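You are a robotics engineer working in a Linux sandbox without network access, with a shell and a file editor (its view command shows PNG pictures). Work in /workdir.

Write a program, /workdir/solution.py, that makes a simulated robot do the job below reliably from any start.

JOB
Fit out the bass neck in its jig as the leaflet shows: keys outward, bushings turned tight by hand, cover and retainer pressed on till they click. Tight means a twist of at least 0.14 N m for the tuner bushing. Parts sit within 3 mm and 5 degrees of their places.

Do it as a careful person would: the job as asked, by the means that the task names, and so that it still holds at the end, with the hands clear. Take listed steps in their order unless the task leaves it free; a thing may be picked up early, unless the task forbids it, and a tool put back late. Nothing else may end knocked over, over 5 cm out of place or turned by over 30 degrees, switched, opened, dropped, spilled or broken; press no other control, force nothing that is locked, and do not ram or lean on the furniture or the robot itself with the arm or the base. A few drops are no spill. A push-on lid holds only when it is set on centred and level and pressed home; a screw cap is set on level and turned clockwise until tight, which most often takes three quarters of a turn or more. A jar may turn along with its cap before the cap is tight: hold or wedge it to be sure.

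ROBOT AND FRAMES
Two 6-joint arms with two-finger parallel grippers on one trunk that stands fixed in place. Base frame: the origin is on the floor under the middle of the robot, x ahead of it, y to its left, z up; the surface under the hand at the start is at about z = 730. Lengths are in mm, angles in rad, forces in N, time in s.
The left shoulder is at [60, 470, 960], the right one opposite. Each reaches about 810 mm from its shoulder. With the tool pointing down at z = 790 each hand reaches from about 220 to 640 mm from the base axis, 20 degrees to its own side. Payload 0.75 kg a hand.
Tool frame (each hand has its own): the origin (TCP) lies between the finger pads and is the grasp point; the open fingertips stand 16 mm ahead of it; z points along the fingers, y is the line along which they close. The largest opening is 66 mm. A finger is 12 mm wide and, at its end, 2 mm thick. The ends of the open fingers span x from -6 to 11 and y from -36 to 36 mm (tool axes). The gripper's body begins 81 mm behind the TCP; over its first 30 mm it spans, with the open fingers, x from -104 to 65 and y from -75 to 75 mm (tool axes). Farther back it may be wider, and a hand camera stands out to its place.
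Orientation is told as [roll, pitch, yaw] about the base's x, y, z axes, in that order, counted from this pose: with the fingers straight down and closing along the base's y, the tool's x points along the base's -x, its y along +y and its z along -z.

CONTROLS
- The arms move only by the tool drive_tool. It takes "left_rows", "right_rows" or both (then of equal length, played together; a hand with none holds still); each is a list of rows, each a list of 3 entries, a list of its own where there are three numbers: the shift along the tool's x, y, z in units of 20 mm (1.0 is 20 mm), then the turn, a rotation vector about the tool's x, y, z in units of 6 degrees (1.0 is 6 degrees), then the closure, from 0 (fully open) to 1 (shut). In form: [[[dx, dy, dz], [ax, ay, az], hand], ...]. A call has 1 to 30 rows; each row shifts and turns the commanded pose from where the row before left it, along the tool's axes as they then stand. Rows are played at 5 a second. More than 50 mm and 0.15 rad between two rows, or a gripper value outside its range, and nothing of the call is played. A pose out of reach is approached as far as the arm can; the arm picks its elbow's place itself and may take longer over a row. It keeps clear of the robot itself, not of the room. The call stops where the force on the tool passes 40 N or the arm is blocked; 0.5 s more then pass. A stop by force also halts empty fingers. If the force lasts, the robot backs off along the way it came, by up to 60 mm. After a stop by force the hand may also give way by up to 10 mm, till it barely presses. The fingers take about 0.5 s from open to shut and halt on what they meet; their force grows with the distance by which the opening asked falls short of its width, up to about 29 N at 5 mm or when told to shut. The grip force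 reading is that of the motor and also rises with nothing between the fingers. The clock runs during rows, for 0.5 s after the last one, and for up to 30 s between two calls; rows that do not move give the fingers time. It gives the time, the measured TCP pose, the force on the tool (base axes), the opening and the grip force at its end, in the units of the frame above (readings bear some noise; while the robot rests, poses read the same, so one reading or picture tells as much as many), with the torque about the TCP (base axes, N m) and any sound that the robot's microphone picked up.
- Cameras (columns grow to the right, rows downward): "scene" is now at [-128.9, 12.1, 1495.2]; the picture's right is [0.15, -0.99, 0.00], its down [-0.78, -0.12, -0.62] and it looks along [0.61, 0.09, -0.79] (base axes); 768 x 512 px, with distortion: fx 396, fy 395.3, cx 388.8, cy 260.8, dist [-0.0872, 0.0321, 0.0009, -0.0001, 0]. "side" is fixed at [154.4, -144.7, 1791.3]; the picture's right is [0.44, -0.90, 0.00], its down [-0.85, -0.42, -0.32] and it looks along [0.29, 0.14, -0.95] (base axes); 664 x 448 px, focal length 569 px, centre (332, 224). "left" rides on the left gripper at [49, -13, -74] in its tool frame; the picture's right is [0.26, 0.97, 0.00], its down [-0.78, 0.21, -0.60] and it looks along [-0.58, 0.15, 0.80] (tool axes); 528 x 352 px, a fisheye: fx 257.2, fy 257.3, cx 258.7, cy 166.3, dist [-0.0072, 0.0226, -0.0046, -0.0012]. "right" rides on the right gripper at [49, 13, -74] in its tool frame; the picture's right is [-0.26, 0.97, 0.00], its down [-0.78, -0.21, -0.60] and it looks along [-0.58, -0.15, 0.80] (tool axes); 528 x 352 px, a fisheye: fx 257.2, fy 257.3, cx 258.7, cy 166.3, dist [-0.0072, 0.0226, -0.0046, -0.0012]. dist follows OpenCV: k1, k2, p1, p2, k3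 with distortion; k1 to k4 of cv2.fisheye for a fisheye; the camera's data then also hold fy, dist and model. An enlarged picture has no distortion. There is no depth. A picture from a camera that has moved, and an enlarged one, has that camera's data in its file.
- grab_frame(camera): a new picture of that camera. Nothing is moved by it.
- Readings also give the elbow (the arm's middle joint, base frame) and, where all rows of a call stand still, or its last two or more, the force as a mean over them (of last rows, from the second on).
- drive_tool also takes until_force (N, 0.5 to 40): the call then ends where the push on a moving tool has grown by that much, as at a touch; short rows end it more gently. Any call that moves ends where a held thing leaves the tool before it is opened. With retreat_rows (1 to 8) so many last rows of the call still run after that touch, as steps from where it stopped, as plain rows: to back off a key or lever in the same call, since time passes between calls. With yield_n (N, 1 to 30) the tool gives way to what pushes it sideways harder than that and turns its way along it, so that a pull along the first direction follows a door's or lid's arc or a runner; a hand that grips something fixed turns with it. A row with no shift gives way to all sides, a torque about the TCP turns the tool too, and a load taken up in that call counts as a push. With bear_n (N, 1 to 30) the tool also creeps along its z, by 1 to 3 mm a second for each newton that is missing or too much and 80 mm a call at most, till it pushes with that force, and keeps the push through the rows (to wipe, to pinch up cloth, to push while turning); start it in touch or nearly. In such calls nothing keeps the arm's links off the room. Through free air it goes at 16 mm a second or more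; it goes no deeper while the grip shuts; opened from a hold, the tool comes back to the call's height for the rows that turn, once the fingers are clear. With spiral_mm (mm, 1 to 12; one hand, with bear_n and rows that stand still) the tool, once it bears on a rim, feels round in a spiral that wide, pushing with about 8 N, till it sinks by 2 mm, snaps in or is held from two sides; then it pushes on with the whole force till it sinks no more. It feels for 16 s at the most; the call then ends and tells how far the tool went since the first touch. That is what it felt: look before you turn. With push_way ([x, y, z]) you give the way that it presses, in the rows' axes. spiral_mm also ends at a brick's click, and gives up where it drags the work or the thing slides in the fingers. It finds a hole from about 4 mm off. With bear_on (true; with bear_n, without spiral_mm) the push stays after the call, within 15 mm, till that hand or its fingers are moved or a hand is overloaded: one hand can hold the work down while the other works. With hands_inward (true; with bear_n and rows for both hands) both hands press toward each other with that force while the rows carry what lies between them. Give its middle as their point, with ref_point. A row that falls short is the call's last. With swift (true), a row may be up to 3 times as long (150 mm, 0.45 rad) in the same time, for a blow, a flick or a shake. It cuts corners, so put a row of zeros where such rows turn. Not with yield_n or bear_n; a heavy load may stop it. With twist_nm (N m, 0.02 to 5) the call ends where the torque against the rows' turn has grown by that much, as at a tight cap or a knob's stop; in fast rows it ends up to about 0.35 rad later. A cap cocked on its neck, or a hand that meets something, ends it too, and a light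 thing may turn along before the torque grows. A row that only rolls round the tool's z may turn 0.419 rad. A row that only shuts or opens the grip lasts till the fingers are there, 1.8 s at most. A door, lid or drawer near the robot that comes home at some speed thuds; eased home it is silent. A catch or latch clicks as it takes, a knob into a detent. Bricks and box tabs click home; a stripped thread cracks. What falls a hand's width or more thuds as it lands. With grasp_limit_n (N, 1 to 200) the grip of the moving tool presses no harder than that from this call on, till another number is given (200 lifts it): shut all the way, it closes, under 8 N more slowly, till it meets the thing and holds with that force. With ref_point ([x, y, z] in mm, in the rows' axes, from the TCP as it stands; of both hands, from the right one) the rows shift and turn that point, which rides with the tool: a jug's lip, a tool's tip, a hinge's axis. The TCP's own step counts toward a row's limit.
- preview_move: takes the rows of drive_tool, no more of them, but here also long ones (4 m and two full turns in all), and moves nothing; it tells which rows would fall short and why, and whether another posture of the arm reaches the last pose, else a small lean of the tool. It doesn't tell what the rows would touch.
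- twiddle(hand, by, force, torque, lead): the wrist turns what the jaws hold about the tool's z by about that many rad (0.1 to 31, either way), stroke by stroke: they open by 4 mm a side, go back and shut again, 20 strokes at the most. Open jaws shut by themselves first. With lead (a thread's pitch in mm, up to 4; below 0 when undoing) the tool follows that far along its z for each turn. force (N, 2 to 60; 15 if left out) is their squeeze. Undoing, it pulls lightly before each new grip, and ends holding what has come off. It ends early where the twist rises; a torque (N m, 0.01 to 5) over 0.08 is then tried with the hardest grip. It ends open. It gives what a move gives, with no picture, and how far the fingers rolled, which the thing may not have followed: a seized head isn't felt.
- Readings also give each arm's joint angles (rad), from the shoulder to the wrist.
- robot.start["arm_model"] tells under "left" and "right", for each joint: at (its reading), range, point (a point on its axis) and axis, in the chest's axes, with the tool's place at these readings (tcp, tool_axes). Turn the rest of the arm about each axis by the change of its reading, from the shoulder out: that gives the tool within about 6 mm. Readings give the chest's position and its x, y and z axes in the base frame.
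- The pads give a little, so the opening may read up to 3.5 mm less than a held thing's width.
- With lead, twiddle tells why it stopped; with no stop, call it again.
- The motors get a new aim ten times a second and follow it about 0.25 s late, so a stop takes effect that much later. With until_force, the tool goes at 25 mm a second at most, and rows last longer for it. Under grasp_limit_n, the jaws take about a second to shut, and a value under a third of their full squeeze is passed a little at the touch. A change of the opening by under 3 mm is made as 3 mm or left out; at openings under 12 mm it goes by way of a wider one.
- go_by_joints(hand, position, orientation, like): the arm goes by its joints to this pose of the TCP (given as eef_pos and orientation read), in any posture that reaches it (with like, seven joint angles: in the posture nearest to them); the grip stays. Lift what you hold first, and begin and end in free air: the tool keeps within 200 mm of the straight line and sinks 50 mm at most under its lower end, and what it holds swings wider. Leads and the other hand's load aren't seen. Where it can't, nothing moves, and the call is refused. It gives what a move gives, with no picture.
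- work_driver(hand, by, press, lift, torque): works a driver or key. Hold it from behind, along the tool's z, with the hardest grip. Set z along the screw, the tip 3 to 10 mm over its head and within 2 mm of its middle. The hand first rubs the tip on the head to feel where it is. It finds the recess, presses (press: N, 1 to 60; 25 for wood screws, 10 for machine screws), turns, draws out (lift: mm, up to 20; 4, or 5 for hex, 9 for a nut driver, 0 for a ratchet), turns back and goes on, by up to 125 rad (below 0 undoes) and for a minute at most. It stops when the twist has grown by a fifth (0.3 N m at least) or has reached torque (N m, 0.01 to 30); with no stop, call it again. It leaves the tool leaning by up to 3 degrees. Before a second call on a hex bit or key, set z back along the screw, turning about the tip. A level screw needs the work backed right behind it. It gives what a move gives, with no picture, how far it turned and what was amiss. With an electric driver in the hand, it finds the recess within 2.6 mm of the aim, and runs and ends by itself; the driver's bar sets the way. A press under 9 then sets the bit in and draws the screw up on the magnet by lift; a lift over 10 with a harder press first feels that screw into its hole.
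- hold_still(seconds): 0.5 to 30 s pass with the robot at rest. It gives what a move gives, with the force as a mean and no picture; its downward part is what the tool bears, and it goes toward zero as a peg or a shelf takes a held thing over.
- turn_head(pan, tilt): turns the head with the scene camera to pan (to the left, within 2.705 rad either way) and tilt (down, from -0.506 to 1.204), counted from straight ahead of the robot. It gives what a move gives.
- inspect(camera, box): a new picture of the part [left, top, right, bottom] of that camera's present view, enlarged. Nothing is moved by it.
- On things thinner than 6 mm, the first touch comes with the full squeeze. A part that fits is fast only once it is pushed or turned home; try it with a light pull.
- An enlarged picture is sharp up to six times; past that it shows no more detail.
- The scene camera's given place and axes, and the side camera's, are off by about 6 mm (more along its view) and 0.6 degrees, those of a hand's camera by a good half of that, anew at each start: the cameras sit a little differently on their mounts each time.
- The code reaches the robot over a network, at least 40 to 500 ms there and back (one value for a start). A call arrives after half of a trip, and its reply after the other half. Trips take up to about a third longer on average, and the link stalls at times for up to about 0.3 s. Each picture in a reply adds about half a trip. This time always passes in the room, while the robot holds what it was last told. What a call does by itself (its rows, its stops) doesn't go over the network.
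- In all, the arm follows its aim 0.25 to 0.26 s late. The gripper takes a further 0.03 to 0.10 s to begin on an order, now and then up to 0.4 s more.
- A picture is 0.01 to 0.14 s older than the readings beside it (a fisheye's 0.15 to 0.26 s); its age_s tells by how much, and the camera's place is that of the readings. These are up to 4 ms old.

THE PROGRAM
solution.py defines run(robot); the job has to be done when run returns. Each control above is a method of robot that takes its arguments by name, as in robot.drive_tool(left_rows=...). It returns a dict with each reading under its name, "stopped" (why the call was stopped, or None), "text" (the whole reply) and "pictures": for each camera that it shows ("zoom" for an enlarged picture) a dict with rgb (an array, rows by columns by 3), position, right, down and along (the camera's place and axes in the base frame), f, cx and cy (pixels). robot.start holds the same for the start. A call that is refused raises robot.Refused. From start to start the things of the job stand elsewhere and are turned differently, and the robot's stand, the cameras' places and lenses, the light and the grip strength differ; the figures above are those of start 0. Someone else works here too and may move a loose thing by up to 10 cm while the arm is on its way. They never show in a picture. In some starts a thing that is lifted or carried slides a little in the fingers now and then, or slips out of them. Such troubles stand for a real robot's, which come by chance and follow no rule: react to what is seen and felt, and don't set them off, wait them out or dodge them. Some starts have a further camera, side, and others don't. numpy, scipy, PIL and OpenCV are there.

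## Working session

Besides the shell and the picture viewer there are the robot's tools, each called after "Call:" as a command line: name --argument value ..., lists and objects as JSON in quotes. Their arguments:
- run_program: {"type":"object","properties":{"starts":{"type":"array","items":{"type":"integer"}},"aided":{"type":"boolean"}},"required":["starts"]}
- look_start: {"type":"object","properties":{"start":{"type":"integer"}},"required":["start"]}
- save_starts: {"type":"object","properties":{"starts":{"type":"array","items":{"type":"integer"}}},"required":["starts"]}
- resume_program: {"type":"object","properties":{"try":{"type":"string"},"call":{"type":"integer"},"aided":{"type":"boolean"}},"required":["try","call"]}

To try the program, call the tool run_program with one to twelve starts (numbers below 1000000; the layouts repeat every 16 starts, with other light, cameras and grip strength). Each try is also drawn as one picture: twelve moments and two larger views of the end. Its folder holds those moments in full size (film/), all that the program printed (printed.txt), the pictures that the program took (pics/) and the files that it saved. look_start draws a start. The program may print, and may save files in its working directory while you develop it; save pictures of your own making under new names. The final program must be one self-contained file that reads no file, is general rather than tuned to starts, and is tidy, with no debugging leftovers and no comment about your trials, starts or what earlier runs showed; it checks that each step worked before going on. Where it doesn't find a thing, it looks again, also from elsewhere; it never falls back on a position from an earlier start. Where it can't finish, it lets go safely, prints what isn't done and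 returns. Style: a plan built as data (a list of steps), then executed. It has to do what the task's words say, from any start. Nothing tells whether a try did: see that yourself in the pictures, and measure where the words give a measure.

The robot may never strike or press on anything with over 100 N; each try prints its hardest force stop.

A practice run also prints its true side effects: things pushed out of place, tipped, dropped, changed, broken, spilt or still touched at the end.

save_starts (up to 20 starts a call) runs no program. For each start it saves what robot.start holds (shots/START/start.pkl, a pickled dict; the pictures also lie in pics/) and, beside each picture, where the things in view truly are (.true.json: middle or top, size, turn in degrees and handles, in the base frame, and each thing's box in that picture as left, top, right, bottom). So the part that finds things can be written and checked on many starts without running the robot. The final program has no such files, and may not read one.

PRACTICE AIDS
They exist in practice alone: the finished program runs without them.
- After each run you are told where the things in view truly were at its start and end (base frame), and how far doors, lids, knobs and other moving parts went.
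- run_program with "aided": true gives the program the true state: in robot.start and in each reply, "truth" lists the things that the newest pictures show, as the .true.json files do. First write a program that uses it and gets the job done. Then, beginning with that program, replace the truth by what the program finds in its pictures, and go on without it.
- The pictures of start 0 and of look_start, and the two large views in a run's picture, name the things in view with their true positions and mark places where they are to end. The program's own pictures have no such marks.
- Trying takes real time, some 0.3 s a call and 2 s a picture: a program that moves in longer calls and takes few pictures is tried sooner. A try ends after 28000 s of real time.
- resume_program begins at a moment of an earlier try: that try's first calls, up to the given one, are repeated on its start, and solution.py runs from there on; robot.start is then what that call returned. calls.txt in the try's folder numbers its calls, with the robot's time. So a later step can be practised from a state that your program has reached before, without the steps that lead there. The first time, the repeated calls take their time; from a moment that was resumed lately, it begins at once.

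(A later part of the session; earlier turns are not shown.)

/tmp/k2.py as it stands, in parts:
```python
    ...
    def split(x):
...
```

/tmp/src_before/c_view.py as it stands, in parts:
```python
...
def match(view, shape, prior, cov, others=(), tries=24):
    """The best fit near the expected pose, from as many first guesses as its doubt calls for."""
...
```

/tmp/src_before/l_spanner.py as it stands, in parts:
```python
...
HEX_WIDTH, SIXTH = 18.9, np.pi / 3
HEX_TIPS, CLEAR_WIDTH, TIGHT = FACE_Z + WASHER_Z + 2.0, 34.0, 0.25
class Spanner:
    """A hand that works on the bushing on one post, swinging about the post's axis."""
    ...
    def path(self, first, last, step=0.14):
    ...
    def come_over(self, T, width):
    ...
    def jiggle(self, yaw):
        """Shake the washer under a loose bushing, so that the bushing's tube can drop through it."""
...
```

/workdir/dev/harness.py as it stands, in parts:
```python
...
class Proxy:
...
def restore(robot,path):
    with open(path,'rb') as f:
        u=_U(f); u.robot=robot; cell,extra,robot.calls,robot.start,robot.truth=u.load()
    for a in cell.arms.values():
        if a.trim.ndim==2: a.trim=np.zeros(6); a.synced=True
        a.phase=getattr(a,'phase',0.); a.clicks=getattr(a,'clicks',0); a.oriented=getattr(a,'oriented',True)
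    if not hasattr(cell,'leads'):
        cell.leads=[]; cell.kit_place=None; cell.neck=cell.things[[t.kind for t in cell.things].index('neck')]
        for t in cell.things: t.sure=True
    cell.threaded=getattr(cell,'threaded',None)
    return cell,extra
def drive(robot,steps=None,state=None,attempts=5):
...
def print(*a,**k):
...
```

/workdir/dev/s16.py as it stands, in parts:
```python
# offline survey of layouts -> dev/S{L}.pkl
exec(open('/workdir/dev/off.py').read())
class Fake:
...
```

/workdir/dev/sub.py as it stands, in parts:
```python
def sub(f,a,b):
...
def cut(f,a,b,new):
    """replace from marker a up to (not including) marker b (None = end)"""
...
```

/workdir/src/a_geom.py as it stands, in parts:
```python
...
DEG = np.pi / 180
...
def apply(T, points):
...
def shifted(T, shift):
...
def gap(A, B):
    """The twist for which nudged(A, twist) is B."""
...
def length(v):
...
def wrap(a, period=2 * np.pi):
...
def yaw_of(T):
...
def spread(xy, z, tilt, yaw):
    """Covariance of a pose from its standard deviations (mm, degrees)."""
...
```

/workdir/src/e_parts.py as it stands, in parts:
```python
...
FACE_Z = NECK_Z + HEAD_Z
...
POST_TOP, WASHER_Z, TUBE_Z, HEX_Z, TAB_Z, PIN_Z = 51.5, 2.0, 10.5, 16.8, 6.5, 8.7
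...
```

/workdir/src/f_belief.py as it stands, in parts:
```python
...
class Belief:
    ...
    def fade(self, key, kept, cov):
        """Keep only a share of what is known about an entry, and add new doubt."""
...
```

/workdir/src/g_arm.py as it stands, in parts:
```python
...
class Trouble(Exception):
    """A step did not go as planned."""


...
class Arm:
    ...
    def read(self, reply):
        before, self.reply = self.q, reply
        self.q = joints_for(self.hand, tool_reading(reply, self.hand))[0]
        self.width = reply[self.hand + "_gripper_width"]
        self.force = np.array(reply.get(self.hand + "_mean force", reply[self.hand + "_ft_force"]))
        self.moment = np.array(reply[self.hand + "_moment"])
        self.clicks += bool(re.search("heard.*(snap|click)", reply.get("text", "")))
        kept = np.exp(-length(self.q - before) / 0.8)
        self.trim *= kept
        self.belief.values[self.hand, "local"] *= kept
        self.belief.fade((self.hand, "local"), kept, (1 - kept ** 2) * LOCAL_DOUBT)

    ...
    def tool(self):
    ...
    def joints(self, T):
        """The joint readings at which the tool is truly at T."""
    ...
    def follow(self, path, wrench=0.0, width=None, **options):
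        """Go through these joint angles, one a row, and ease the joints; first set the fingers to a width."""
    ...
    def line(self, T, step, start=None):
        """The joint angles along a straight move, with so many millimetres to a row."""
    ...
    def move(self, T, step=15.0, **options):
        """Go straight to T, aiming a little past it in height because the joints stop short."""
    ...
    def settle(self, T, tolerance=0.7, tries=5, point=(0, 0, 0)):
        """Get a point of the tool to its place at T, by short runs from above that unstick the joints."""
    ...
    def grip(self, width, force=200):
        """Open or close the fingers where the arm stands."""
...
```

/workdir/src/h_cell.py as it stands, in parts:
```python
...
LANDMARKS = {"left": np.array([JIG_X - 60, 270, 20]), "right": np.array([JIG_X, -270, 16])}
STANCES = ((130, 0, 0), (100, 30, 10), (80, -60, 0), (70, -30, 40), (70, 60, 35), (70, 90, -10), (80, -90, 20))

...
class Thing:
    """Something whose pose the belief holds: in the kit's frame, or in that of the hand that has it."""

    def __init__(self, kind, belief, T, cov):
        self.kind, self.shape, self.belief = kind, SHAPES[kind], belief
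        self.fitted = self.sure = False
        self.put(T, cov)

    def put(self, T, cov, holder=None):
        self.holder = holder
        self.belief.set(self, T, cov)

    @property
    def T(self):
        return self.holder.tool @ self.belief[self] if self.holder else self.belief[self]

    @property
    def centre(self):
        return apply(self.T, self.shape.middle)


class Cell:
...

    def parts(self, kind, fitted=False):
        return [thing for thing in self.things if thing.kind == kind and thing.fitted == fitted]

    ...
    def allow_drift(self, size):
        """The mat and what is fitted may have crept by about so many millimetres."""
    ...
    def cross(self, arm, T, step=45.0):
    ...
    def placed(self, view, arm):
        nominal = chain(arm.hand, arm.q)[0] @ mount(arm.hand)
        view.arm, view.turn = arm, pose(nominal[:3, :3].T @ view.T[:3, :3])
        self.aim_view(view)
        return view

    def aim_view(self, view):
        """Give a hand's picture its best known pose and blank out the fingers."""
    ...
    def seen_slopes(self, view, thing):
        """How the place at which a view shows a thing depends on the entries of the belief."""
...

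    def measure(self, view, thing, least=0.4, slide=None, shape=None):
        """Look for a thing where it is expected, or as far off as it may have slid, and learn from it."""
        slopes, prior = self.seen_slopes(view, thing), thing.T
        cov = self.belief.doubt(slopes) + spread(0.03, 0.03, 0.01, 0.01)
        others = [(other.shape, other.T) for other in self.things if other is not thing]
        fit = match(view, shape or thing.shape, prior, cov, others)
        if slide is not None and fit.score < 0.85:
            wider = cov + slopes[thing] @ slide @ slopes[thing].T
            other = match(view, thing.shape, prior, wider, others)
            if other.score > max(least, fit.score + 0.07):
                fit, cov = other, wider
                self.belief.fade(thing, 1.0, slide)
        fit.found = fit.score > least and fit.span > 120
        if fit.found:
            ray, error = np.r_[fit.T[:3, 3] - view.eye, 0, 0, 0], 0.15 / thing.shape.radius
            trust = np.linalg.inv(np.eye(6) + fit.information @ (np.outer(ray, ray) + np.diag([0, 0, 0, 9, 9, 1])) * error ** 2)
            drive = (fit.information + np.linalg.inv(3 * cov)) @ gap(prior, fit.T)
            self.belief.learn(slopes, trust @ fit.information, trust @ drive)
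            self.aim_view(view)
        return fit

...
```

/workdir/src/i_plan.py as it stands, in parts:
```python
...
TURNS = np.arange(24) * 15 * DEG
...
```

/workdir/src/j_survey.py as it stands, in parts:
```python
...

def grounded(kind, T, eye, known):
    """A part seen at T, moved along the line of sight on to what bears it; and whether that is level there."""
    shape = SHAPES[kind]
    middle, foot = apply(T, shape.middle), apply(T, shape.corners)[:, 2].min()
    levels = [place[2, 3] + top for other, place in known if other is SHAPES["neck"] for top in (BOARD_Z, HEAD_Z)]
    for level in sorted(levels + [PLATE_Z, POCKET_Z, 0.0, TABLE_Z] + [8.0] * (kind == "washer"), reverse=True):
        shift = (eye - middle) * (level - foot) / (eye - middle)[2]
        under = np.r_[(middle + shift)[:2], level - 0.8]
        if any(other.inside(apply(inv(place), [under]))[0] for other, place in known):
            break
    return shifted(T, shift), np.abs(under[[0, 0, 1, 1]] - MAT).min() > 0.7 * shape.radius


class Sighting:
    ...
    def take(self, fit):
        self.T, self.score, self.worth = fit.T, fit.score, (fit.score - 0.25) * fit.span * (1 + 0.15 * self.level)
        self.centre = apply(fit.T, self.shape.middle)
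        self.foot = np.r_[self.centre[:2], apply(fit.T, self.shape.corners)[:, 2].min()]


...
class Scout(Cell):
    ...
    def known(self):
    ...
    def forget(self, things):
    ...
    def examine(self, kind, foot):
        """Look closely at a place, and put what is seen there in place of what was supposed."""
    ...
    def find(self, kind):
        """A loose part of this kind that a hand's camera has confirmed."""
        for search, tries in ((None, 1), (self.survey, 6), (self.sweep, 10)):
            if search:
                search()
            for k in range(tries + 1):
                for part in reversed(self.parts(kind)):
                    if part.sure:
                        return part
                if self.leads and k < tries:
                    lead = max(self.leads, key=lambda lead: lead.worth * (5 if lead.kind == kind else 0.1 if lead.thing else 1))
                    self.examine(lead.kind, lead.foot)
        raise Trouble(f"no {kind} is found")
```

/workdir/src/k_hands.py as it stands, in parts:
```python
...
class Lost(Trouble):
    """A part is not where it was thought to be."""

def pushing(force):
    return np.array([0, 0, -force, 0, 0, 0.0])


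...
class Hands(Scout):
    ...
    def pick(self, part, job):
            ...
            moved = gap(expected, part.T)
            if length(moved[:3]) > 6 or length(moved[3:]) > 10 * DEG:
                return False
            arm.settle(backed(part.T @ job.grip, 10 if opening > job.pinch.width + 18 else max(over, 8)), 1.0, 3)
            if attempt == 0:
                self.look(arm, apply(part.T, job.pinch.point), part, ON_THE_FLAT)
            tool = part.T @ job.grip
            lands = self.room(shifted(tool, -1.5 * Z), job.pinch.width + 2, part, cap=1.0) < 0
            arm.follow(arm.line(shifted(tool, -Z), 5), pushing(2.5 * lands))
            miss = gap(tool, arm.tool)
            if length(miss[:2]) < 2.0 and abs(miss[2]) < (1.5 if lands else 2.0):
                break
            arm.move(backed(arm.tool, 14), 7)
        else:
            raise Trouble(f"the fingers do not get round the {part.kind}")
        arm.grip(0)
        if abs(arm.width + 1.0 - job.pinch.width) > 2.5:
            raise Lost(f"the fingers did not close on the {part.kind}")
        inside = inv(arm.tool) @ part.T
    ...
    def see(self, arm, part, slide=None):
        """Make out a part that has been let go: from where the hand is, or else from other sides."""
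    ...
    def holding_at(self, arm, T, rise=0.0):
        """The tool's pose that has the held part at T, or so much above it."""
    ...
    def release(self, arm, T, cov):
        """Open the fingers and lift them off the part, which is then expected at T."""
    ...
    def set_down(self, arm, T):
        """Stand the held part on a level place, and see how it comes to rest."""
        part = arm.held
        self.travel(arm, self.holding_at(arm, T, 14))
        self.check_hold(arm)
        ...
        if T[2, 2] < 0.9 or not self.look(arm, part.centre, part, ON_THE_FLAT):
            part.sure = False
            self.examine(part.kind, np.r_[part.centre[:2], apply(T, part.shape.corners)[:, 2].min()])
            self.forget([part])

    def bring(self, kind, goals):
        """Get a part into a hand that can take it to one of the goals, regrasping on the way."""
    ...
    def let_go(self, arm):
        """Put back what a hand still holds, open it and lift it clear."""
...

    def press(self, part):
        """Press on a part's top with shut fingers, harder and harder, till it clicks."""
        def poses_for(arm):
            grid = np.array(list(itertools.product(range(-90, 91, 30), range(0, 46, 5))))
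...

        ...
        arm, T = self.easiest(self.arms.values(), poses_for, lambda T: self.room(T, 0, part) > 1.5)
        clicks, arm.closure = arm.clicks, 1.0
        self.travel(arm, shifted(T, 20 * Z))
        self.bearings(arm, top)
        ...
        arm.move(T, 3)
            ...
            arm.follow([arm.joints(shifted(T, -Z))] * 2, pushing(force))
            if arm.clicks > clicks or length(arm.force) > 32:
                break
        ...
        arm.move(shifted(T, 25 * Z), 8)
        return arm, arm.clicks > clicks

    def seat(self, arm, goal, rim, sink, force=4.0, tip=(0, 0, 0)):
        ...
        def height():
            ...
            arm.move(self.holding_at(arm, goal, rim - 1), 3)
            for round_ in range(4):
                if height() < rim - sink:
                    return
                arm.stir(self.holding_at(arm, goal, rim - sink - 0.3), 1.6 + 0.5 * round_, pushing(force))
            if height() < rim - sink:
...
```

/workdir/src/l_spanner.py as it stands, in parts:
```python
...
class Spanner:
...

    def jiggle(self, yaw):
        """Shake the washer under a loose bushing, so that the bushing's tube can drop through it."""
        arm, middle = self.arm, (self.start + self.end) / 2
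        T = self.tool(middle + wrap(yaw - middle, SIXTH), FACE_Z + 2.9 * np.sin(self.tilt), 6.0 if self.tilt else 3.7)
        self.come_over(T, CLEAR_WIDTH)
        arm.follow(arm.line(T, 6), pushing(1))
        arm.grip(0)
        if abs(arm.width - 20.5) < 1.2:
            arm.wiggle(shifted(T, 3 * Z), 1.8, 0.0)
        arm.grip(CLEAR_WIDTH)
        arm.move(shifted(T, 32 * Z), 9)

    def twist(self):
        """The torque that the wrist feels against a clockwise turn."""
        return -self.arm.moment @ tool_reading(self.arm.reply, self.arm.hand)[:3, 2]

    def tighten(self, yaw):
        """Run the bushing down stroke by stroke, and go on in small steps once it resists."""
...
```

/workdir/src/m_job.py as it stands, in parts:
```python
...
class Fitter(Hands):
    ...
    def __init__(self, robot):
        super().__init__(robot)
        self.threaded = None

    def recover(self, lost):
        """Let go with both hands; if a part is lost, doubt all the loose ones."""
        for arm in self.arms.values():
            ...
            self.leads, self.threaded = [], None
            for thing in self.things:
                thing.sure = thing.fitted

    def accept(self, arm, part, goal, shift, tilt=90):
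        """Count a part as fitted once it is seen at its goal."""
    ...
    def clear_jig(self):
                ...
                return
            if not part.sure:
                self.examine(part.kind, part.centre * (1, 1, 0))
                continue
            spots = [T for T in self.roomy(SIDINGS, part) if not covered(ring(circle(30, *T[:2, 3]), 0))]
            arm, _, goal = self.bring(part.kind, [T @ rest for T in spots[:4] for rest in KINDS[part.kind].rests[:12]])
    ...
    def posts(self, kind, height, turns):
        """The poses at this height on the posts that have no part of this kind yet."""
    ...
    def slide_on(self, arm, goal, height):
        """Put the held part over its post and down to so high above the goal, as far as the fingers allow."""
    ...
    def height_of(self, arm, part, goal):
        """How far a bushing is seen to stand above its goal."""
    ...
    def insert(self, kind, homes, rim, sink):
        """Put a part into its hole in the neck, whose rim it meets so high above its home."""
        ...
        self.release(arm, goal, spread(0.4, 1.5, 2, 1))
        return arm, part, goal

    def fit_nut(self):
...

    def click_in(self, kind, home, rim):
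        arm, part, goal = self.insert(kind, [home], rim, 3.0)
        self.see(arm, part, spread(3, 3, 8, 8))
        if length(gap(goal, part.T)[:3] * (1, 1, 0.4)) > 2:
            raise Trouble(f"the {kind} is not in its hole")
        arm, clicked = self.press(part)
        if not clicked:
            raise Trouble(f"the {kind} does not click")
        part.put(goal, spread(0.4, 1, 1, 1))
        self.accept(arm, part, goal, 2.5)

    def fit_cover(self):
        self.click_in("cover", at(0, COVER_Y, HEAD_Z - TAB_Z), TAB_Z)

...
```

```bash
cd /workdir; cat dev/sub.py; dev/lg 045_start1 620 642 | cut -c1-200; cat dev/mk; grep -n "Lost" src/*.py
```

```text
def sub(f,a,b):
    f='/workdir/'+f; s=open(f).read(); assert s.count(a)==1,(f,a,s.count(a)); open(f,'w').write(s.replace(a,b))
def cut(f,a,b,new):
    """replace from marker a up to (not including) marker b (None = end)"""
    f='/workdir/'+f; s=open(f).read(); assert s.count(a)==1,(f,a,s.count(a)); i=s.index(a); j=len(s) if b is None else s.index(b,i+1); open(f,'w').write(s[:i]+new+s[j:])
[620] move [0.19 -0.34 -1.24] F [0.5 -0.3 -1.2]
[621] grip 27 -> 27.0 0.2
[622] move [0.02 0.27 0.32] F [-2.3 -2. -1.2]
[623] look r neck:0.87/1069 tuner:0.84/357 bushing:0.71/611 d[0.29 0.07 4.88 | -0.1 0.4 0.2]
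[625] push [-0.52 0.35 0.44] F [1.5 -0.1 -0.2] w 34.1 Mz -0.01
[626] grip 0 -> 20.3 32.8
[628] grip 34 -> 33.5 0.0
[629] move [0.43 0.22 0.36] F [-1.2 -0.6 -2.]
[630] look r neck:0.90/1020 tuner:0.85/400 bushing:0.78/678 d[0.20 0.46 4.62 | -0.2 0.2 0.4]
[632] push [0.65 0.93 0.57] F [1.9 0.9 -0.1] w 33.5 Mz 0.02
Could not turn bushing 2 tight: stopped in row 1 (right hand): the force on the tool passed its limit at 40 N (the readings are from after the stop); the commanded pose i
!! at call 633
[634] grip 29 -> 29.6 0.0
[636] look r neck:0.88/1070 tuner:0.82/351 bushing:0.72/620 d[0.17 0.51 4.19 | -0.1 0.3 -0.7]
[639] push [-0.79 -1.2 -0.02] F [-1. -1.1 3.4] w 33.3 Mz 0.05
[640] grip 0 -> 20.3 33.0
[642] grip 34 -> 34.3 0.0
#!/bin/bash
# mk EXPERIMENT.py : solution.py = sources + harness + experiment
cd /workdir; { for f in src/[a-y]_*.py dev/harness.py "$@"; do cat $f; echo; echo; done; } > solution.py; python -c "import ast;ast.parse(open('/workdir/solution.py').read())"
src/k_hands.py:7:class Lost(Trouble):
src/k_hands.py:37:                raise Lost(f"a {part.kind} is not where it was seen")
src/k_hands.py:55:            raise Lost(f"the fingers did not close on the {part.kind}")
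src/k_hands.py:72:            raise Lost(f"the {part.kind} is not in the fingers as it should be")
src/k_hands.py:80:            raise Lost(f"the {part.kind} is not seen where it was put")
src/n_run.py:23:            fitter.recover(isinstance(trouble, Lost))
```

```bash
cd /workdir; cat > /tmp/ed.py <<'EOF'
import sys; sys.path.insert(0,'/workdir/dev')
from sub import *
sub('src/j_survey.py','level - 0.8]','level - 0.5]')
sub('src/g_arm.py','''    """A step did not go as planned."""
''','''    """A step did not go as planned; lost is a part that is not where it was thought to be."""

    def __init__(self, message, lost=None):
        super().__init__(message)
        self.lost = lost
''')
sub('src/g_arm.py','''        self.clicks += bool(re.search("heard.*(snap|click)", reply.get("text", "")))
''','''        for sound in re.findall(r"snap|click|pop", "".join(re.findall("heard.*", reply.get("text", "")))):
            self.clicks += -1 if sound == "pop" else 1
''')
cut('src/k_hands.py','class Lost(Trouble)','def pushing','')
sub('src/k_hands.py','raise Lost(f"a {part.kind} is not where it was seen")','raise Trouble(f"a {part.kind} is not where it was seen", part)')
sub('src/k_hands.py','raise Lost(f"the fingers did not close on the {part.kind}")','raise Trouble(f"the fingers did not close on the {part.kind}", part)')
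sub('src/k_hands.py','raise Lost(f"the {part.kind} is not in the fingers as it should be")','raise Trouble(f"the {part.kind} is not in the fingers as it should be", part)')
sub('src/k_hands.py','raise Lost(f"the {part.kind} is not seen where it was put")','raise Trouble(f"the {part.kind} is not seen where it was put", part)')
sub('src/k_hands.py','''            arm.follow(arm.line(shifted(tool, -Z), 5), pushing(2.5 * lands))
            miss = gap(tool, arm.tool)
''','''            arm.follow(arm.line(shifted(tool, -Z), 5), pushing(4 * lands))
            if lands and arm.tool[2, 3] > tool[2, 3] + 0.9:
                arm.follow([arm.joints(shifted(tool, -Z))] * 2, pushing(6.5))
            miss = gap(tool, arm.tool)
''')
sub('src/k_hands.py','''            part.sure = False
            self.examine(part.kind, np.r_[part.centre[:2], apply(T, part.shape.corners)[:, 2].min()])
            self.forget([part])
''','''            self.refind(part)
''')
cut('src/k_hands.py','''            for round_ in range(4):''','''            if height() < rim - sink:
                return
            arm.move(shifted(arm.tool, 12''','''            bias = np.zeros(3)
            for round_ in range(6):
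                if height() < rim - sink:
                    return
                search = (arm.stir, arm.wiggle)[round_ % 2]
                search(shifted(self.holding_at(arm, goal, rim - sink - 0.3), -bias), 1.6 + 0.25 * round_, pushing(force))
                bias[:2] = np.clip(bias + 0.6 * (apply(part.T, tip) - apply(goal, tip)), -2, 2)[:2]
''')
sub('src/j_survey.py','''            if not part.sure:
                self.forget([part])

''','''            if part.sure:
                return part
            self.forget([part])

    def refind(self, part):
        """Look anew where a part was last; if it is gone from there, no loose part is trusted any more."""
        part.sure = False
        T = grounded(part.kind, part.T, part.centre + 1000 * Z, self.known())[0]
        try:
            found = part is not self.neck and self.examine(part.kind, foot_of(part.shape, T))
        finally:
            self.forget([part] * (part in self.things and part is not self.neck))
        if not found or found.kind != part.kind:
            self.leads = []
            for thing in self.things:
                thing.sure = thing.fitted

''')
sub('src/j_survey.py','''        self.foot = np.r_[self.centre[:2], apply(fit.T, self.shape.corners)[:, 2].min()]
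''','''        self.foot = foot_of(self.shape, fit.T)
''')
sub('src/j_survey.py','''def grounded(kind''','''def foot_of(shape, T):
    """The point under a shape's middle at the height of its lowest corner."""
    return np.r_[apply(T, shape.middle)[:2], apply(T, shape.corners)[:, 2].min()]


def grounded(kind''')
sub('src/j_survey.py','''        self.centre = apply(fit.T, self.shape.middle)
''','')
sub('src/j_survey.py','middle, foot = apply(T, shape.middle), apply(T, shape.corners)[:, 2].min()','middle, foot = apply(T, shape.middle), foot_of(shape, T)[2]')
cut('src/m_job.py','''        """Let go with both hands; if''','    def accept','''        """Let go with both hands, and look for a part that is lost."""
        for arm in self.arms.values():
            if not arm.parked:
                with contextlib.suppress(Trouble, self.robot.Refused):
                    self.let_go(arm)
        self.allow_drift(1.2)
        if lost:
            self.threaded = None
            with contextlib.suppress(Trouble, self.robot.Refused):
                self.refind(lost)

''')
sub('src/n_run.py','isinstance(trouble, Lost)','getattr(trouble, "lost", None)')
# wider search for the landmarks
cut('src/h_cell.py','    def measure(self','        fit.found =','''    def measure(self, view, thing, least=0.4, slide=None, shape=None, slider=None):
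        """Look for a thing where it is expected, and learn from it. If it fits badly there, look as far off
        as it, or another entry of the belief, may have slid."""
        slopes, prior, slider = self.seen_slopes(view, thing), thing.T, slider or thing
        cov = self.belief.doubt(slopes) + spread(0.03, 0.03, 0.01, 0.01)
        others = [(other.shape, other.T) for other in self.things if other is not thing]
        fit = match(view, shape or thing.shape, prior, cov, others)
        if slide is not None and fit.score < 0.85 and (slider is thing or fit.span > 350):
            wider = cov + slopes[slider] @ slide @ slopes[slider].T
            other = match(view, thing.shape, prior, wider, others)
            if other.score > (max(least, fit.score + 0.07) if slider is thing else max(0.72, fit.score + 0.12)):
                fit, cov = other, wider
                self.belief.fade(slider, 1.0, slide)
''')
cut('src/h_cell.py','''        for thing in self.things:
            near = thing.kind == "tuner"''','        return view\n\n    def look','''        doubt = ASTRAY
        for thing in self.things:
            near = thing.kind == "tuner" and thing.fitted and length((thing.T[:3, 3] - target)[:2]) < 20
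            if (near or thing.kind in ("kit", "neck")) and thing is not but:
                fit = self.measure(view, thing, 0.55, None if near else doubt, slider=(arm.hand, "local"))
                doubt = None if fit.score > 0.75 and fit.span > 350 else doubt
''')
sub('src/h_cell.py','STANCES =','ASTRAY = spread(2.2, 1.5, 0.2, 0.4)\nSTANCES =')
# jiggle
cut('src/l_spanner.py','    def jiggle','    def twist','''    def jiggle(self, yaw):
        """Push the washer under a loose bushing to and fro, so that the bushing's tube can drop through it."""
        arm = self.arm
        arm.phase += 2.4
        middle = (self.start + self.end) / 2 + 0.4 * (self.start - self.end) * np.sin(arm.phase)
        T = self.tool(middle + wrap(yaw - middle, SIXTH), FACE_Z + 2.9 * np.sin(self.tilt), 6.0 if self.tilt else 3.7)
        self.come_over(T, CLEAR_WIDTH)
        arm.settle(shifted(T, 5 * Z), 1.0, 3)
        arm.follow(arm.line(shifted(T, -0.5 * Z), 3), pushing(2))
        arm.grip(24.5)
        ahead = np.cross(T[:3, 1], Z)
        stops = [4.5 * (-1) ** k * T[:3, 1] + np.sin(arm.phase + k) * ahead for k in range(7)] + [np.zeros(3)]
        arm.follow([arm.joints(shifted(T, stop)) for stop in np.repeat(stops, 3, 0)], pushing(2))
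        arm.grip(CLEAR_WIDTH)
        arm.move(shifted(T, 32 * Z), 9)

''')
# clicks
sub('src/k_hands.py','''    def press(self, part):
        """Press on a part's top with shut fingers, harder and harder, till it clicks."""
''','''    def press(self, part, clicks):
        """Press on a part's top with shut fingers, harder and harder, till there have been so many clicks."""
''')
sub('src/k_hands.py','        clicks, arm.closure = arm.clicks, 1.0\n','        arm.closure = 1.0\n')
sub('src/k_hands.py','if arm.clicks > clicks or','if self.clicks >= clicks or')
sub('src/k_hands.py','        return arm, arm.clicks > clicks\n','        return arm\n')
sub('src/h_cell.py','''    def parts(self, kind''','''    @property
    def clicks(self):
        """How many parts have been heard to click in, and not to pop out again."""
        return sum(arm.clicks for arm in self.arms.values())

    def parts(self, kind''')
cut('src/m_job.py','    def click_in','    def fit_cover','''    def click_in(self, kind, home, rim):
        clicks = self.clicks_due.setdefault(kind, self.clicks + 1)
        arm, part, goal = self.insert(kind, [home], rim, 3.0)
        self.see(arm, part, spread(3, 3, 8, 8))
        if length(gap(goal, part.T)[:3] * (1, 1, 0.4)) > 2:
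            raise Trouble(f"the {kind} is not in its hole")
        arm = self.press(part, clicks)
        if self.clicks < clicks:
            raise Trouble(f"the {kind} does not click")
        part.put(goal, spread(0.4, 1, 1, 1))
        self.accept(arm, part, goal, 2.5)

''')
sub('src/m_job.py','        self.threaded = None\n\n    def recover','        self.threaded, self.clicks_due = None, {}\n\n    def recover')
sub('dev/harness.py',"    cell.threaded=getattr(cell,'threaded',None)\n","    cell.threaded=getattr(cell,'threaded',None); cell.clicks_due=getattr(cell,'clicks_due',{})\n")
EOF
python /tmp/ed.py; grep -n "\.centre" src/j_survey.py dev/s16.py | head -20
cat > dev/e20.py <<'EOF'
def run(robot):
    rb=Proxy(robot); f=restore(rb,'/workdir/runs/045_start15/state_r439.pkl')[0]
    for k in range(5):
        try:
            if f.threaded is None:
                arm, part, goal = f.bring("bushing", f.posts("bushing", FACE_Z + WASHER_Z - TUBE_Z, TURNS[:4]))
                f.slide_on(arm, goal, TUBE_Z + 0.5)
                f.release(arm, shifted(goal, 7.5 * Z), spread(0.4, 3, 1, 10))
                f.threaded = arm, part, goal
            arm, part, goal = f.threaded
            sp=Spanner(f,arm,goal); hs=[]
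            for a in range(6):
                hs.append(round(f.height_of(arm,part,goal),1))
                if hs[-1]<6.5: break
                sp.jiggle(yaw_of(part.T))
            print('== bushing',k,hs,'tilt',sp.tilt/DEG,'call',rb.calls)
            part.fitted,f.threaded=True,None
        except Trouble as e:
            print('!!',e); f.recover(e.lost)
EOF
dev/mk dev/e20.py; ls runs/045_start15/*.pkl | grep state
```

```text
src/j_survey.py:13:        self.view, self.centre, self.pixel = view, foot + 8 * Z, pixel
src/j_survey.py:20:        uv = view.project(self.centre + np.stack(np.meshgrid(xs, ys, 0.0, indexing="ij"), -1)[:, :, 0])
src/j_survey.py:21:        slack = np.ones((1 + 2 * int(0.6 * pixel * view.f[0] / length(view.eye - self.centre) + 0.5),) * 2)
src/j_survey.py:30:        cells = (eye + rays * (self.centre[2] - eye[2]) / rays[:, 2:] - self.centre)[:, :2] / self.pixel
src/j_survey.py:294:        T = grounded(part.kind, part.T, part.centre + 1000 * Z, self.known())[0]
runs/045_start15/state_0.pkl
runs/045_start15/state_1.pkl
runs/045_start15/state_10.pkl
runs/045_start15/state_11.pkl
runs/045_start15/state_12.pkl
runs/045_start15/state_2.pkl
runs/045_start15/state_3.pkl
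runs/045_start15/state_4.pkl
runs/045_start15/state_5.pkl
runs/045_start15/state_6.pkl
runs/045_start15/state_7.pkl
runs/045_start15/state_8.pkl
runs/045_start15/state_9.pkl
runs/045_start15/state_r268.pkl
runs/045_start15/state_r438.pkl
runs/045_start15/state_r497.pkl
runs/045_start15/state_r556.pkl
```

```bash
cd /workdir; sed -i 's/state_r439/state_r438/' dev/e20.py; dev/mk dev/e20.py; sed -n '436,441p' runs/045_start15/calls.txt | cut -c1-150
```

```text
436 914.2 s inspect
437 916.2 s drive_tool
438 918.4 s drive_tool
439 918.7 s inspect
440 920.7 s drive_tool
441 922.7 s drive_tool
```

Call:
resume_program --try "045_start15" --call 438 --aided true

```text
start 15: the program ran to its end; ended at 1275 s after 173 calls; force stops 1, the hardest at 40 N; side effects: none; picture: runs/046_start15/film.png
truly, at the start (base frame, mm): bass neck middle [294.0, 195.0, 753.0], turned -90.0 degrees; bass tuner middle [536.0, 504.0, 766.0], turned 36.0 degrees; tuner washer middle [366.0, 425.0, 749.0], turned -90.0 degrees; bass tuner middle [540.0, 428.0, 766.0], turned -90.0 degrees; tuner washer middle [366.0, 369.0, 749.0], turned -90.0 degrees; bass tuner middle [582.0, 314.0, 766.0], turned 87.0 degrees; tuner washer middle [366.0, 313.0, 749.0], turned -90.0 degrees; bass tuner middle [630.0, 463.0, 766.0], turned -113.0 degrees; tuner washer middle [366.0, 257.0, 749.0], turned -90.0 degrees; bass tuner middle [582.0, 241.0, 766.0], turned -26.0 degrees; tuner washer middle [366.0, 201.0, 749.0], turned -90.0 degrees; bone nut middle [245.0, -202.0, 744.0], turned 52.0 degrees; tuner bushing middle [378.0, -171.0, 748.0], turned -4.0 degrees; tuner bushing middle [408.0, -233.0, 748.0], turned -111.0 degrees; tuner bushing middle [447.0,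 -197.0, 748.0], turned -90.0 degrees; tuner bushing middle [462.0, -290.0, 748.0], turned 164.0 degrees
truly, at the end (base frame, mm): bass neck middle [439.0, 196.0, 780.0], turned -90.0 degrees; bass tuner middle [396.0, -88.0, 778.0], turned 90.0 degrees; tuner washer middle [463.0, -109.0, 783.0], turned 156.0 degrees; bass tuner middle [485.0, -115.0, 778.0], turned -89.0 degrees; tuner washer middle [417.0, -95.0, 783.0], turned 149.0 degrees; bass tuner middle [396.0, -35.0, 778.0], turned 89.0 degrees; tuner washer middle [463.0, -56.0, 783.0], turned 59.0 degrees; bass tuner middle [485.0, -63.0, 778.0], turned -90.0 degrees; tuner washer middle [417.0, -42.0, 783.0], turned 179.0 degrees; bass tuner middle [485.0, -11.0, 778.0], turned -88.0 degrees; tuner washer middle [463.0, -4.0, 783.0], turned -149.0 degrees; bone nut middle [245.0, -202.0, 744.0], turned 52.0 degrees; tuner bushing middle [463.0, -108.0, 786.0], turned -53.0 degrees; tuner bushing middle [417.0, -95.0, 786.0], turned -30.0 degrees; tuner bushing middle [463.0, -57.0, 786.0], turned -32.0 degrees; tuner bushing middle [463.0, -4.0, 786.0], turned 91.0 degrees
== bushing 0 [np.float64(8.6), np.float64(10.8), np.float64(9.0), np.float64(3.4)] tilt 0.0 call 468
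== bushing 1 [np.float64(9.0), np.float64(3.1)] tilt 0.0 call 506
== bushing 2 [np.float64(9.0), np.float64(4.0)] tilt 0.0 call 540
== bushing 3 [np.float64(9.6), np.float64(4.1)] tilt 0.0 call 574
== bushing 4 [np.float64(7.4), np.float64(3.7)] tilt 12.0 call 611
```

```bash
cd /workdir; dev/lg 046_start15 438 506 | cut -c1-150; dev/ov 046_start15 439,449,458,468,498,506 3 500
```

```text
[439] look r kit:0.99/434 neck:0.80/852 tuner:0.78/376 bushing:0.70/555 d[0.65 -0.80 3.57 | -0.2 -0.3 0.0]
[443] settle 3x [-1.69 -0.52 -2.34]
[444] push [-1.68 -0.33 1.25] F [-1.9 -1.4 3.4] w 34.2 Mz 0.01
[445] grip 24 -> 24.1 0.4
[446] push [-2.37 1.85 0.56] F [4.23 4.94 2.89] w 24.4 Mz -0.00
[447] grip 34 -> 34.2 0.0
[448] move [-1.9 0.73 0.1] F [1.6 2.2 -0.4]
[449] look r kit:0.99/275 neck:0.72/587 tuner:0.86/422 bushing:0.75/657 d[0.23 -0.32 5.83 | -0.2 -0.0 -0.4]
[453] settle 3x [-0.77 -0.15 -0.17]
[454] push [-0.13 0.32 0.83] F [-1. -0.6 3.6] w 34.4 Mz 0.01
[455] grip 24 -> 24.4 0.1
[456] push [-2.33 0.74 0.94] F [-3.19 -3.27 0.33] w 24.4 Mz 0.01
[457] grip 34 -> 34.4 0.1
[458] move [-0.98 0.4 0.28] F [4.3 4.1 -0.9]
[459] look r kit:0.99/400 neck:0.75/857 tuner:0.76/396 bushing:0.75/685 d[0.36 -0.50 4.04 | -0.2 0.1 4.2]
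[462] settle 2x [-0.45 -0.24 -0.43]
[463] push [-0.39 -0.37 0.88] F [-1.1 -0.5 3.6] w 34.4 Mz -0.03
[464] grip 24 -> 24.6 0.0
[465] push [-0.99 0.26 0.6] F [0.83 1.23 1.06] w 24.6 Mz -0.01
[466] grip 34 -> 34.4 0.0
[467] move [-0.67 -0.37 0.88] F [-0.7 -1.1 -1.1]
[468] look r kit:0.97/440 neck:0.73/848 tuner:0.82/422 bushing:0.75/651 d[0.51 -0.59 -1.64 | -0.1 0.2 0.3]
== bushing 0 [np.float64(8.6), np.float64(10.8), np.float64(9.0), np.float64(3.4)] tilt 0.0 call 468
[470] look r kit:0.92/680
[470] examine bushing [113. -428. -0.] -> [('bushing', ([113.1, -428. , 0.2]), 'up', ([-0. , 0.01, 1.]), 9)] ['bushing:0.77/528'] calls 2 cpu 0.9
[470] t=982.6 plan bushing right final=True from [113. -428. 0.] to [122. -290. 34.] tilt 0 0 w=18.9 d=2.0 cpu 0.2
[472] look r kit:0.89/372 bushing:0.79/730
[475] settle 3x [-0.51 -0.57 -0.73]
[476] look r kit:0.85/262 bushing:0.79/814
[478] move [-0.41 0.25 1.46] F [0.5 0.3 -0.1]
[479] look r kit:0.89/298 bushing:0.80/785
[480] settle 1x [-0.69 -0.52 -0.55]
[482] grip 0 -> 18.1 33.3
[483] move [-0.43 -0.55 0.46] F [0.2 -0.7 -0.9]
[484] look r kit:0.91/240 bushing:0.68/640
[486] look r kit:0.98/567 neck:0.75/682 tuner:0.76/455 bushing:0.77/608
[489] settle 3x [-0.51 -1.23 -2.37]
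[490] look r kit:0.97/583 neck:0.77/602 tuner:0.77/390 bushing:0.79/624
[491] move [0.08 -0.61 -0.21] F [-3.8 -3.7 -2.]
[492] push [-0.8 -1.11 -3.45] F [-2.3 -2.8 -1.6] w 18.1 Mz -0.01
[493] move [-0.04 -0.75 -0.22] F [-1.3 -1.1 -0.1]
[494] grip 27 -> 27.1 0.1
[495] move [-0.51 -0.62 -0.6] F [4. 3.6 -0.5]
[496] look r kit:0.96/576 neck:0.75/690 tuner:0.79/510 bushing:0.78/650 d[0.29 -0.08 4.03 | -0.2 0.1 -1.0]
[500] settle 3x [-0.56 0.48 1.34]
[501] push [-0.82 -0.31 1.03] F [-3. -2. 1.2] w 33.8 Mz -0.02
[502] grip 24 -> 25.0 0.0
[503] push [-0.4 -0.63 0.52] F [-2.19 -2.41 0.18] w 25.0 Mz 0.01
[504] grip 34 -> 33.8 0.1
[505] move [0.27 0.44 0.77] F [2.1 3.5 -0.9]
[506] look r kit:0.96/646 neck:0.76/745 tuner:0.78/542 bushing:0.78/665 d[0.47 -0.33 -1.95 | -0.1 -0.1 0.5]
== bushing 1 [np.float64(9.0), np.float64(3.1)] tilt 0.0 call 506
[439, 449, 468, 506]
```

```bash
cd /workdir
cat dev/s16.py; cat dev/sum16; cat dev/off.py; (python dev/s16.py 3 7 > /tmp/s1.txt 2>&1 &  python dev/s16.py 8 12 > /tmp/s2.txt 2>&1; wait); cat /tmp/s1.txt /tmp/s2.txt | cut -c1-260
```

```text
# offline survey of layouts -> dev/S{L}.pkl
exec(open('/workdir/dev/off.py').read())
class Fake:
    def __init__(s,L):
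        d=glob.glob(f'/workdir/runs/03[78]_start{96+L}')[0]; fs=sorted(glob.glob(d+'/pics/*.png')); s.fs=[f for f in fs if 'scene' in f][-1:]+[f for f in fs if 'zoom' in f]
        s.start=pickle.load(open('/workdir/shots/10/start.pkl','rb')); s.Refused=None
    def turn_head(s,**k): return {'text':''}
    def grab_frame(s,camera): s.k=0; return {'text':'','pictures':{'scene':loadpic(s.fs[0])}}
    def inspect(s,**k): s.k+=1; return {'text':'','pictures':{'zoom':loadpic(s.fs[s.k])}}
Cell.park_both=lambda s:None; Cell.orient=lambda s,a:None
for L in map(int,sys.argv[1:]):
    f=Fitter(Proxy(Fake(L))); print('L',L,end=' '); f.survey()
    f.leads=[]; os.chdir('/workdir/dev'); checkpoint(f,f'L{L}')
#!/usr/bin/env python
import sys,re
out=''
for l in sys.stdin:
    if 'checkpoint' in l: continue
    if l.startswith('L'): out+='\n'+re.sub(r'\[\d+\] t=\S+ survey','',l.strip())+' '
    else:
        w=l.split(); star=[x for x in w[1:] if '*' in x]; rest=[x for x in w[1:] if '*' not in x]
        out+=f'| {w[0][0]}{len(star)}:'+','.join(re.sub(r'\*@\(.*\)','',x) for x in star[-2:])+(' +'+rest[0].split('@')[0] if rest else '')+' '
print(out)
exec(open('/workdir/dev/lib.py').read()); exec(open('/workdir/dev/harness.py').read())
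print=builtins.print
class R: start=dict(t=0); Refused=None
def state(p): return restore(Proxy(R()),glob.glob('/workdir/runs/'+p)[0])
L 3 [26] t=0.0 survey cpu 135 neck [0.21 -0.05 0.00 | 0.0 0.0 -0.0]
     tuner 222*@(326,146,0) 208*@(245,109,-0) 200*@(245,233,0) 133*@(321,328,-0) 21@(-87,500,-27)t130
     washer 155*@(72,6,8) 152*@(72,62,8) 137*@(72,118,8) 135*@(72,174,8) 134*@(72,230,8)
     bushing 210*@(70,-326,-0) 179*@(159,-418,-0) 143*@(241,-319,-0) 140*@(187,-475,-0) 112*@(140,-488,-1)
     nut 226*@(82,-375,-0)
     cover 96*@(-44,-471,-0) 25@(243,335,-0)
     retainer 62*@(44,-490,-3)
-- checkpoint L3 call 26 t 0.0
L 7 [26] t=0.0 survey cpu 63 neck [0.17 -0.17 0.00 | 0.0 0.0 0.0]
     tuner 204*@(245,171,0) 202*@(345,148,-0) 196*@(245,47,0) 192*@(245,233,0) 158*@(240,331,0)
     washer 139*@(72,6,8) 132*@(72,118,8) 130*@(72,62,8) 125*@(72,174,8) 125*@(72,230,8)
     bushing 196*@(44,-399,-0) 177*@(158,-411,-0) 118*@(77,-499,-10) 118*@(240,-392,-0) 32@(184,-542,-10)t73
     nut 104*@(201,-393,-0) 18@(106,80,-0)
     cover 55*@(25,-500,-13)t43 40@(-16,-136,0)t180 35@(-24,310,16) 24@(-18,-111,0)t57 13@(-18,-441,3)t23 13@(-17,-3,17)t44
     retainer 109*@(43,-449,-0)
-- checkpoint L7 call 26 t 0.0
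L 8 [26] t=0.0 survey cpu 160 neck [0.36 -0.00 0.00 | 0.0 0.0 -0.0]
     tuner 211*@(302,179,0) 187*@(333,39,0) 179*@(245,109,0) 176*@(245,233,0)
     washer 139*@(72,6,8) 136*@(72,62,8) 123*@(72,118,8) 117*@(72,230,8) 104*@(72,174,8)
     bushing 210*@(60,-360,-0) 188*@(198,-380,-0) 180*@(170,-460,-0) 170*@(134,-384,-0) 105*@(-30,-449,-0)t74 39@(286,358,-10)t72 38@(-54,-465,-3)t58 33@(291,339,-0)t41 25@(297,387,-10)t71 14@(95,83,-0)t40 14@(74,-525,-10)t179
     nut 148*@(10,-499,-11)
     cover
     retainer 87*@(65,-450,0)
-- checkpoint L8 call 26 t 0.0
L 12 [26] t=0.0 survey cpu 77 neck [0.08 -0.03 0.00 | 0.0 0.0 -0.0]
     tuner 135*@(245,47,0) 133*@(245,109,-0) 124*@(333,212,-0) 102*@(244,216,0) 61*@(292,337,1)
     washer 94*@(72,6,8) 92*@(72,62,8) 85*@(72,118,8) 85*@(72,174,8) 68*@(72,230,8)
     bushing 146*@(30,-378,-0) 121*@(136,-455,-0) 112*@(233,-342,-0) 96*@(152,-392,-0) 87*@(196,-448,-0)
     nut 103*@(8,-496,-9)t46 85@(-30,-102,-1)t53 82@(-32,313,1)t51 51@(115,-180,16)t91 50@(-32,-439,-1)t52 36@(104,78,3)t45 28@(-22,-453,2)t52 24@(-19,-99,1)t30
     cover 33@(-17,-136,-0)t34 23@(101,-312,16)t41
     retainer 56*@(43,-449,0)
-- checkpoint L12 call 26 t 0.0
```

```bash
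cd /workdir; cat > /tmp/v.py <<'EOF'
exec(open('/workdir/dev/off.py').read())
ims=[]
for L in (3,8,12):
    d=glob.glob(f'/workdir/runs/03[78]_start{96+L}')[0]; n,tr=pickle.load(open(d+'/truth.pkl','rb'))
    th=tr['things'] if isinstance(tr,dict) else tr
    print(L,n,[(t['name'].split()[-1],(np.array(t['centre'])-(n[0],n[1],740)).round().tolist(),t['tilt']) for t in th if t['tilt']>3 or 'bass tuner' in t['name']])
    f=[f for f in sorted(glob.glob(d+'/pics/*.png')) if 'scene' in f][-1]
    im=cv2.imread(f)[90:400,110:720]; ims.append(cv2.resize(im,None,fx=1.7,fy=1.7,interpolation=cv2.INTER_CUBIC))
cv2.imwrite('/tmp/a.png',np.vstack(ims))
EOF
python /tmp/v.py
```

```text
3 [294.0, 145.0] [('tuner', [236.0, 351.0, 28.0], 27), ('tuner', [246.0, 233.0, 26.0], 0), ('tuner', [321.0, 328.0, 26.0], 0), ('tuner', [246.0, 109.0, 26.0], 0), ('tuner', [326.0, 146.0, 26.0], 0)]
8 [344.0, 195.0] [('tuner', [299.0, 356.0, 24.0], 32), ('tuner', [246.0, 233.0, 26.0], 0), ('tuner', [303.0, 180.0, 26.0], 0), ('tuner', [246.0, 109.0, 26.0], 0), ('tuner', [333.0, 39.0, 26.0], 0), ('bushing', [74.0, -525.0, -2.0], 180)]
12 [444.0, 46.0] [('tuner', [295.0, 338.0, 26.0], 0), ('tuner', [334.0, 212.0, 26.0], 0), ('tuner', [244.0, 215.0, 26.0], 0), ('tuner', [246.0, 108.0, 26.0], 0), ('tuner', [246.0, 46.0, 26.0], 0)]
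```

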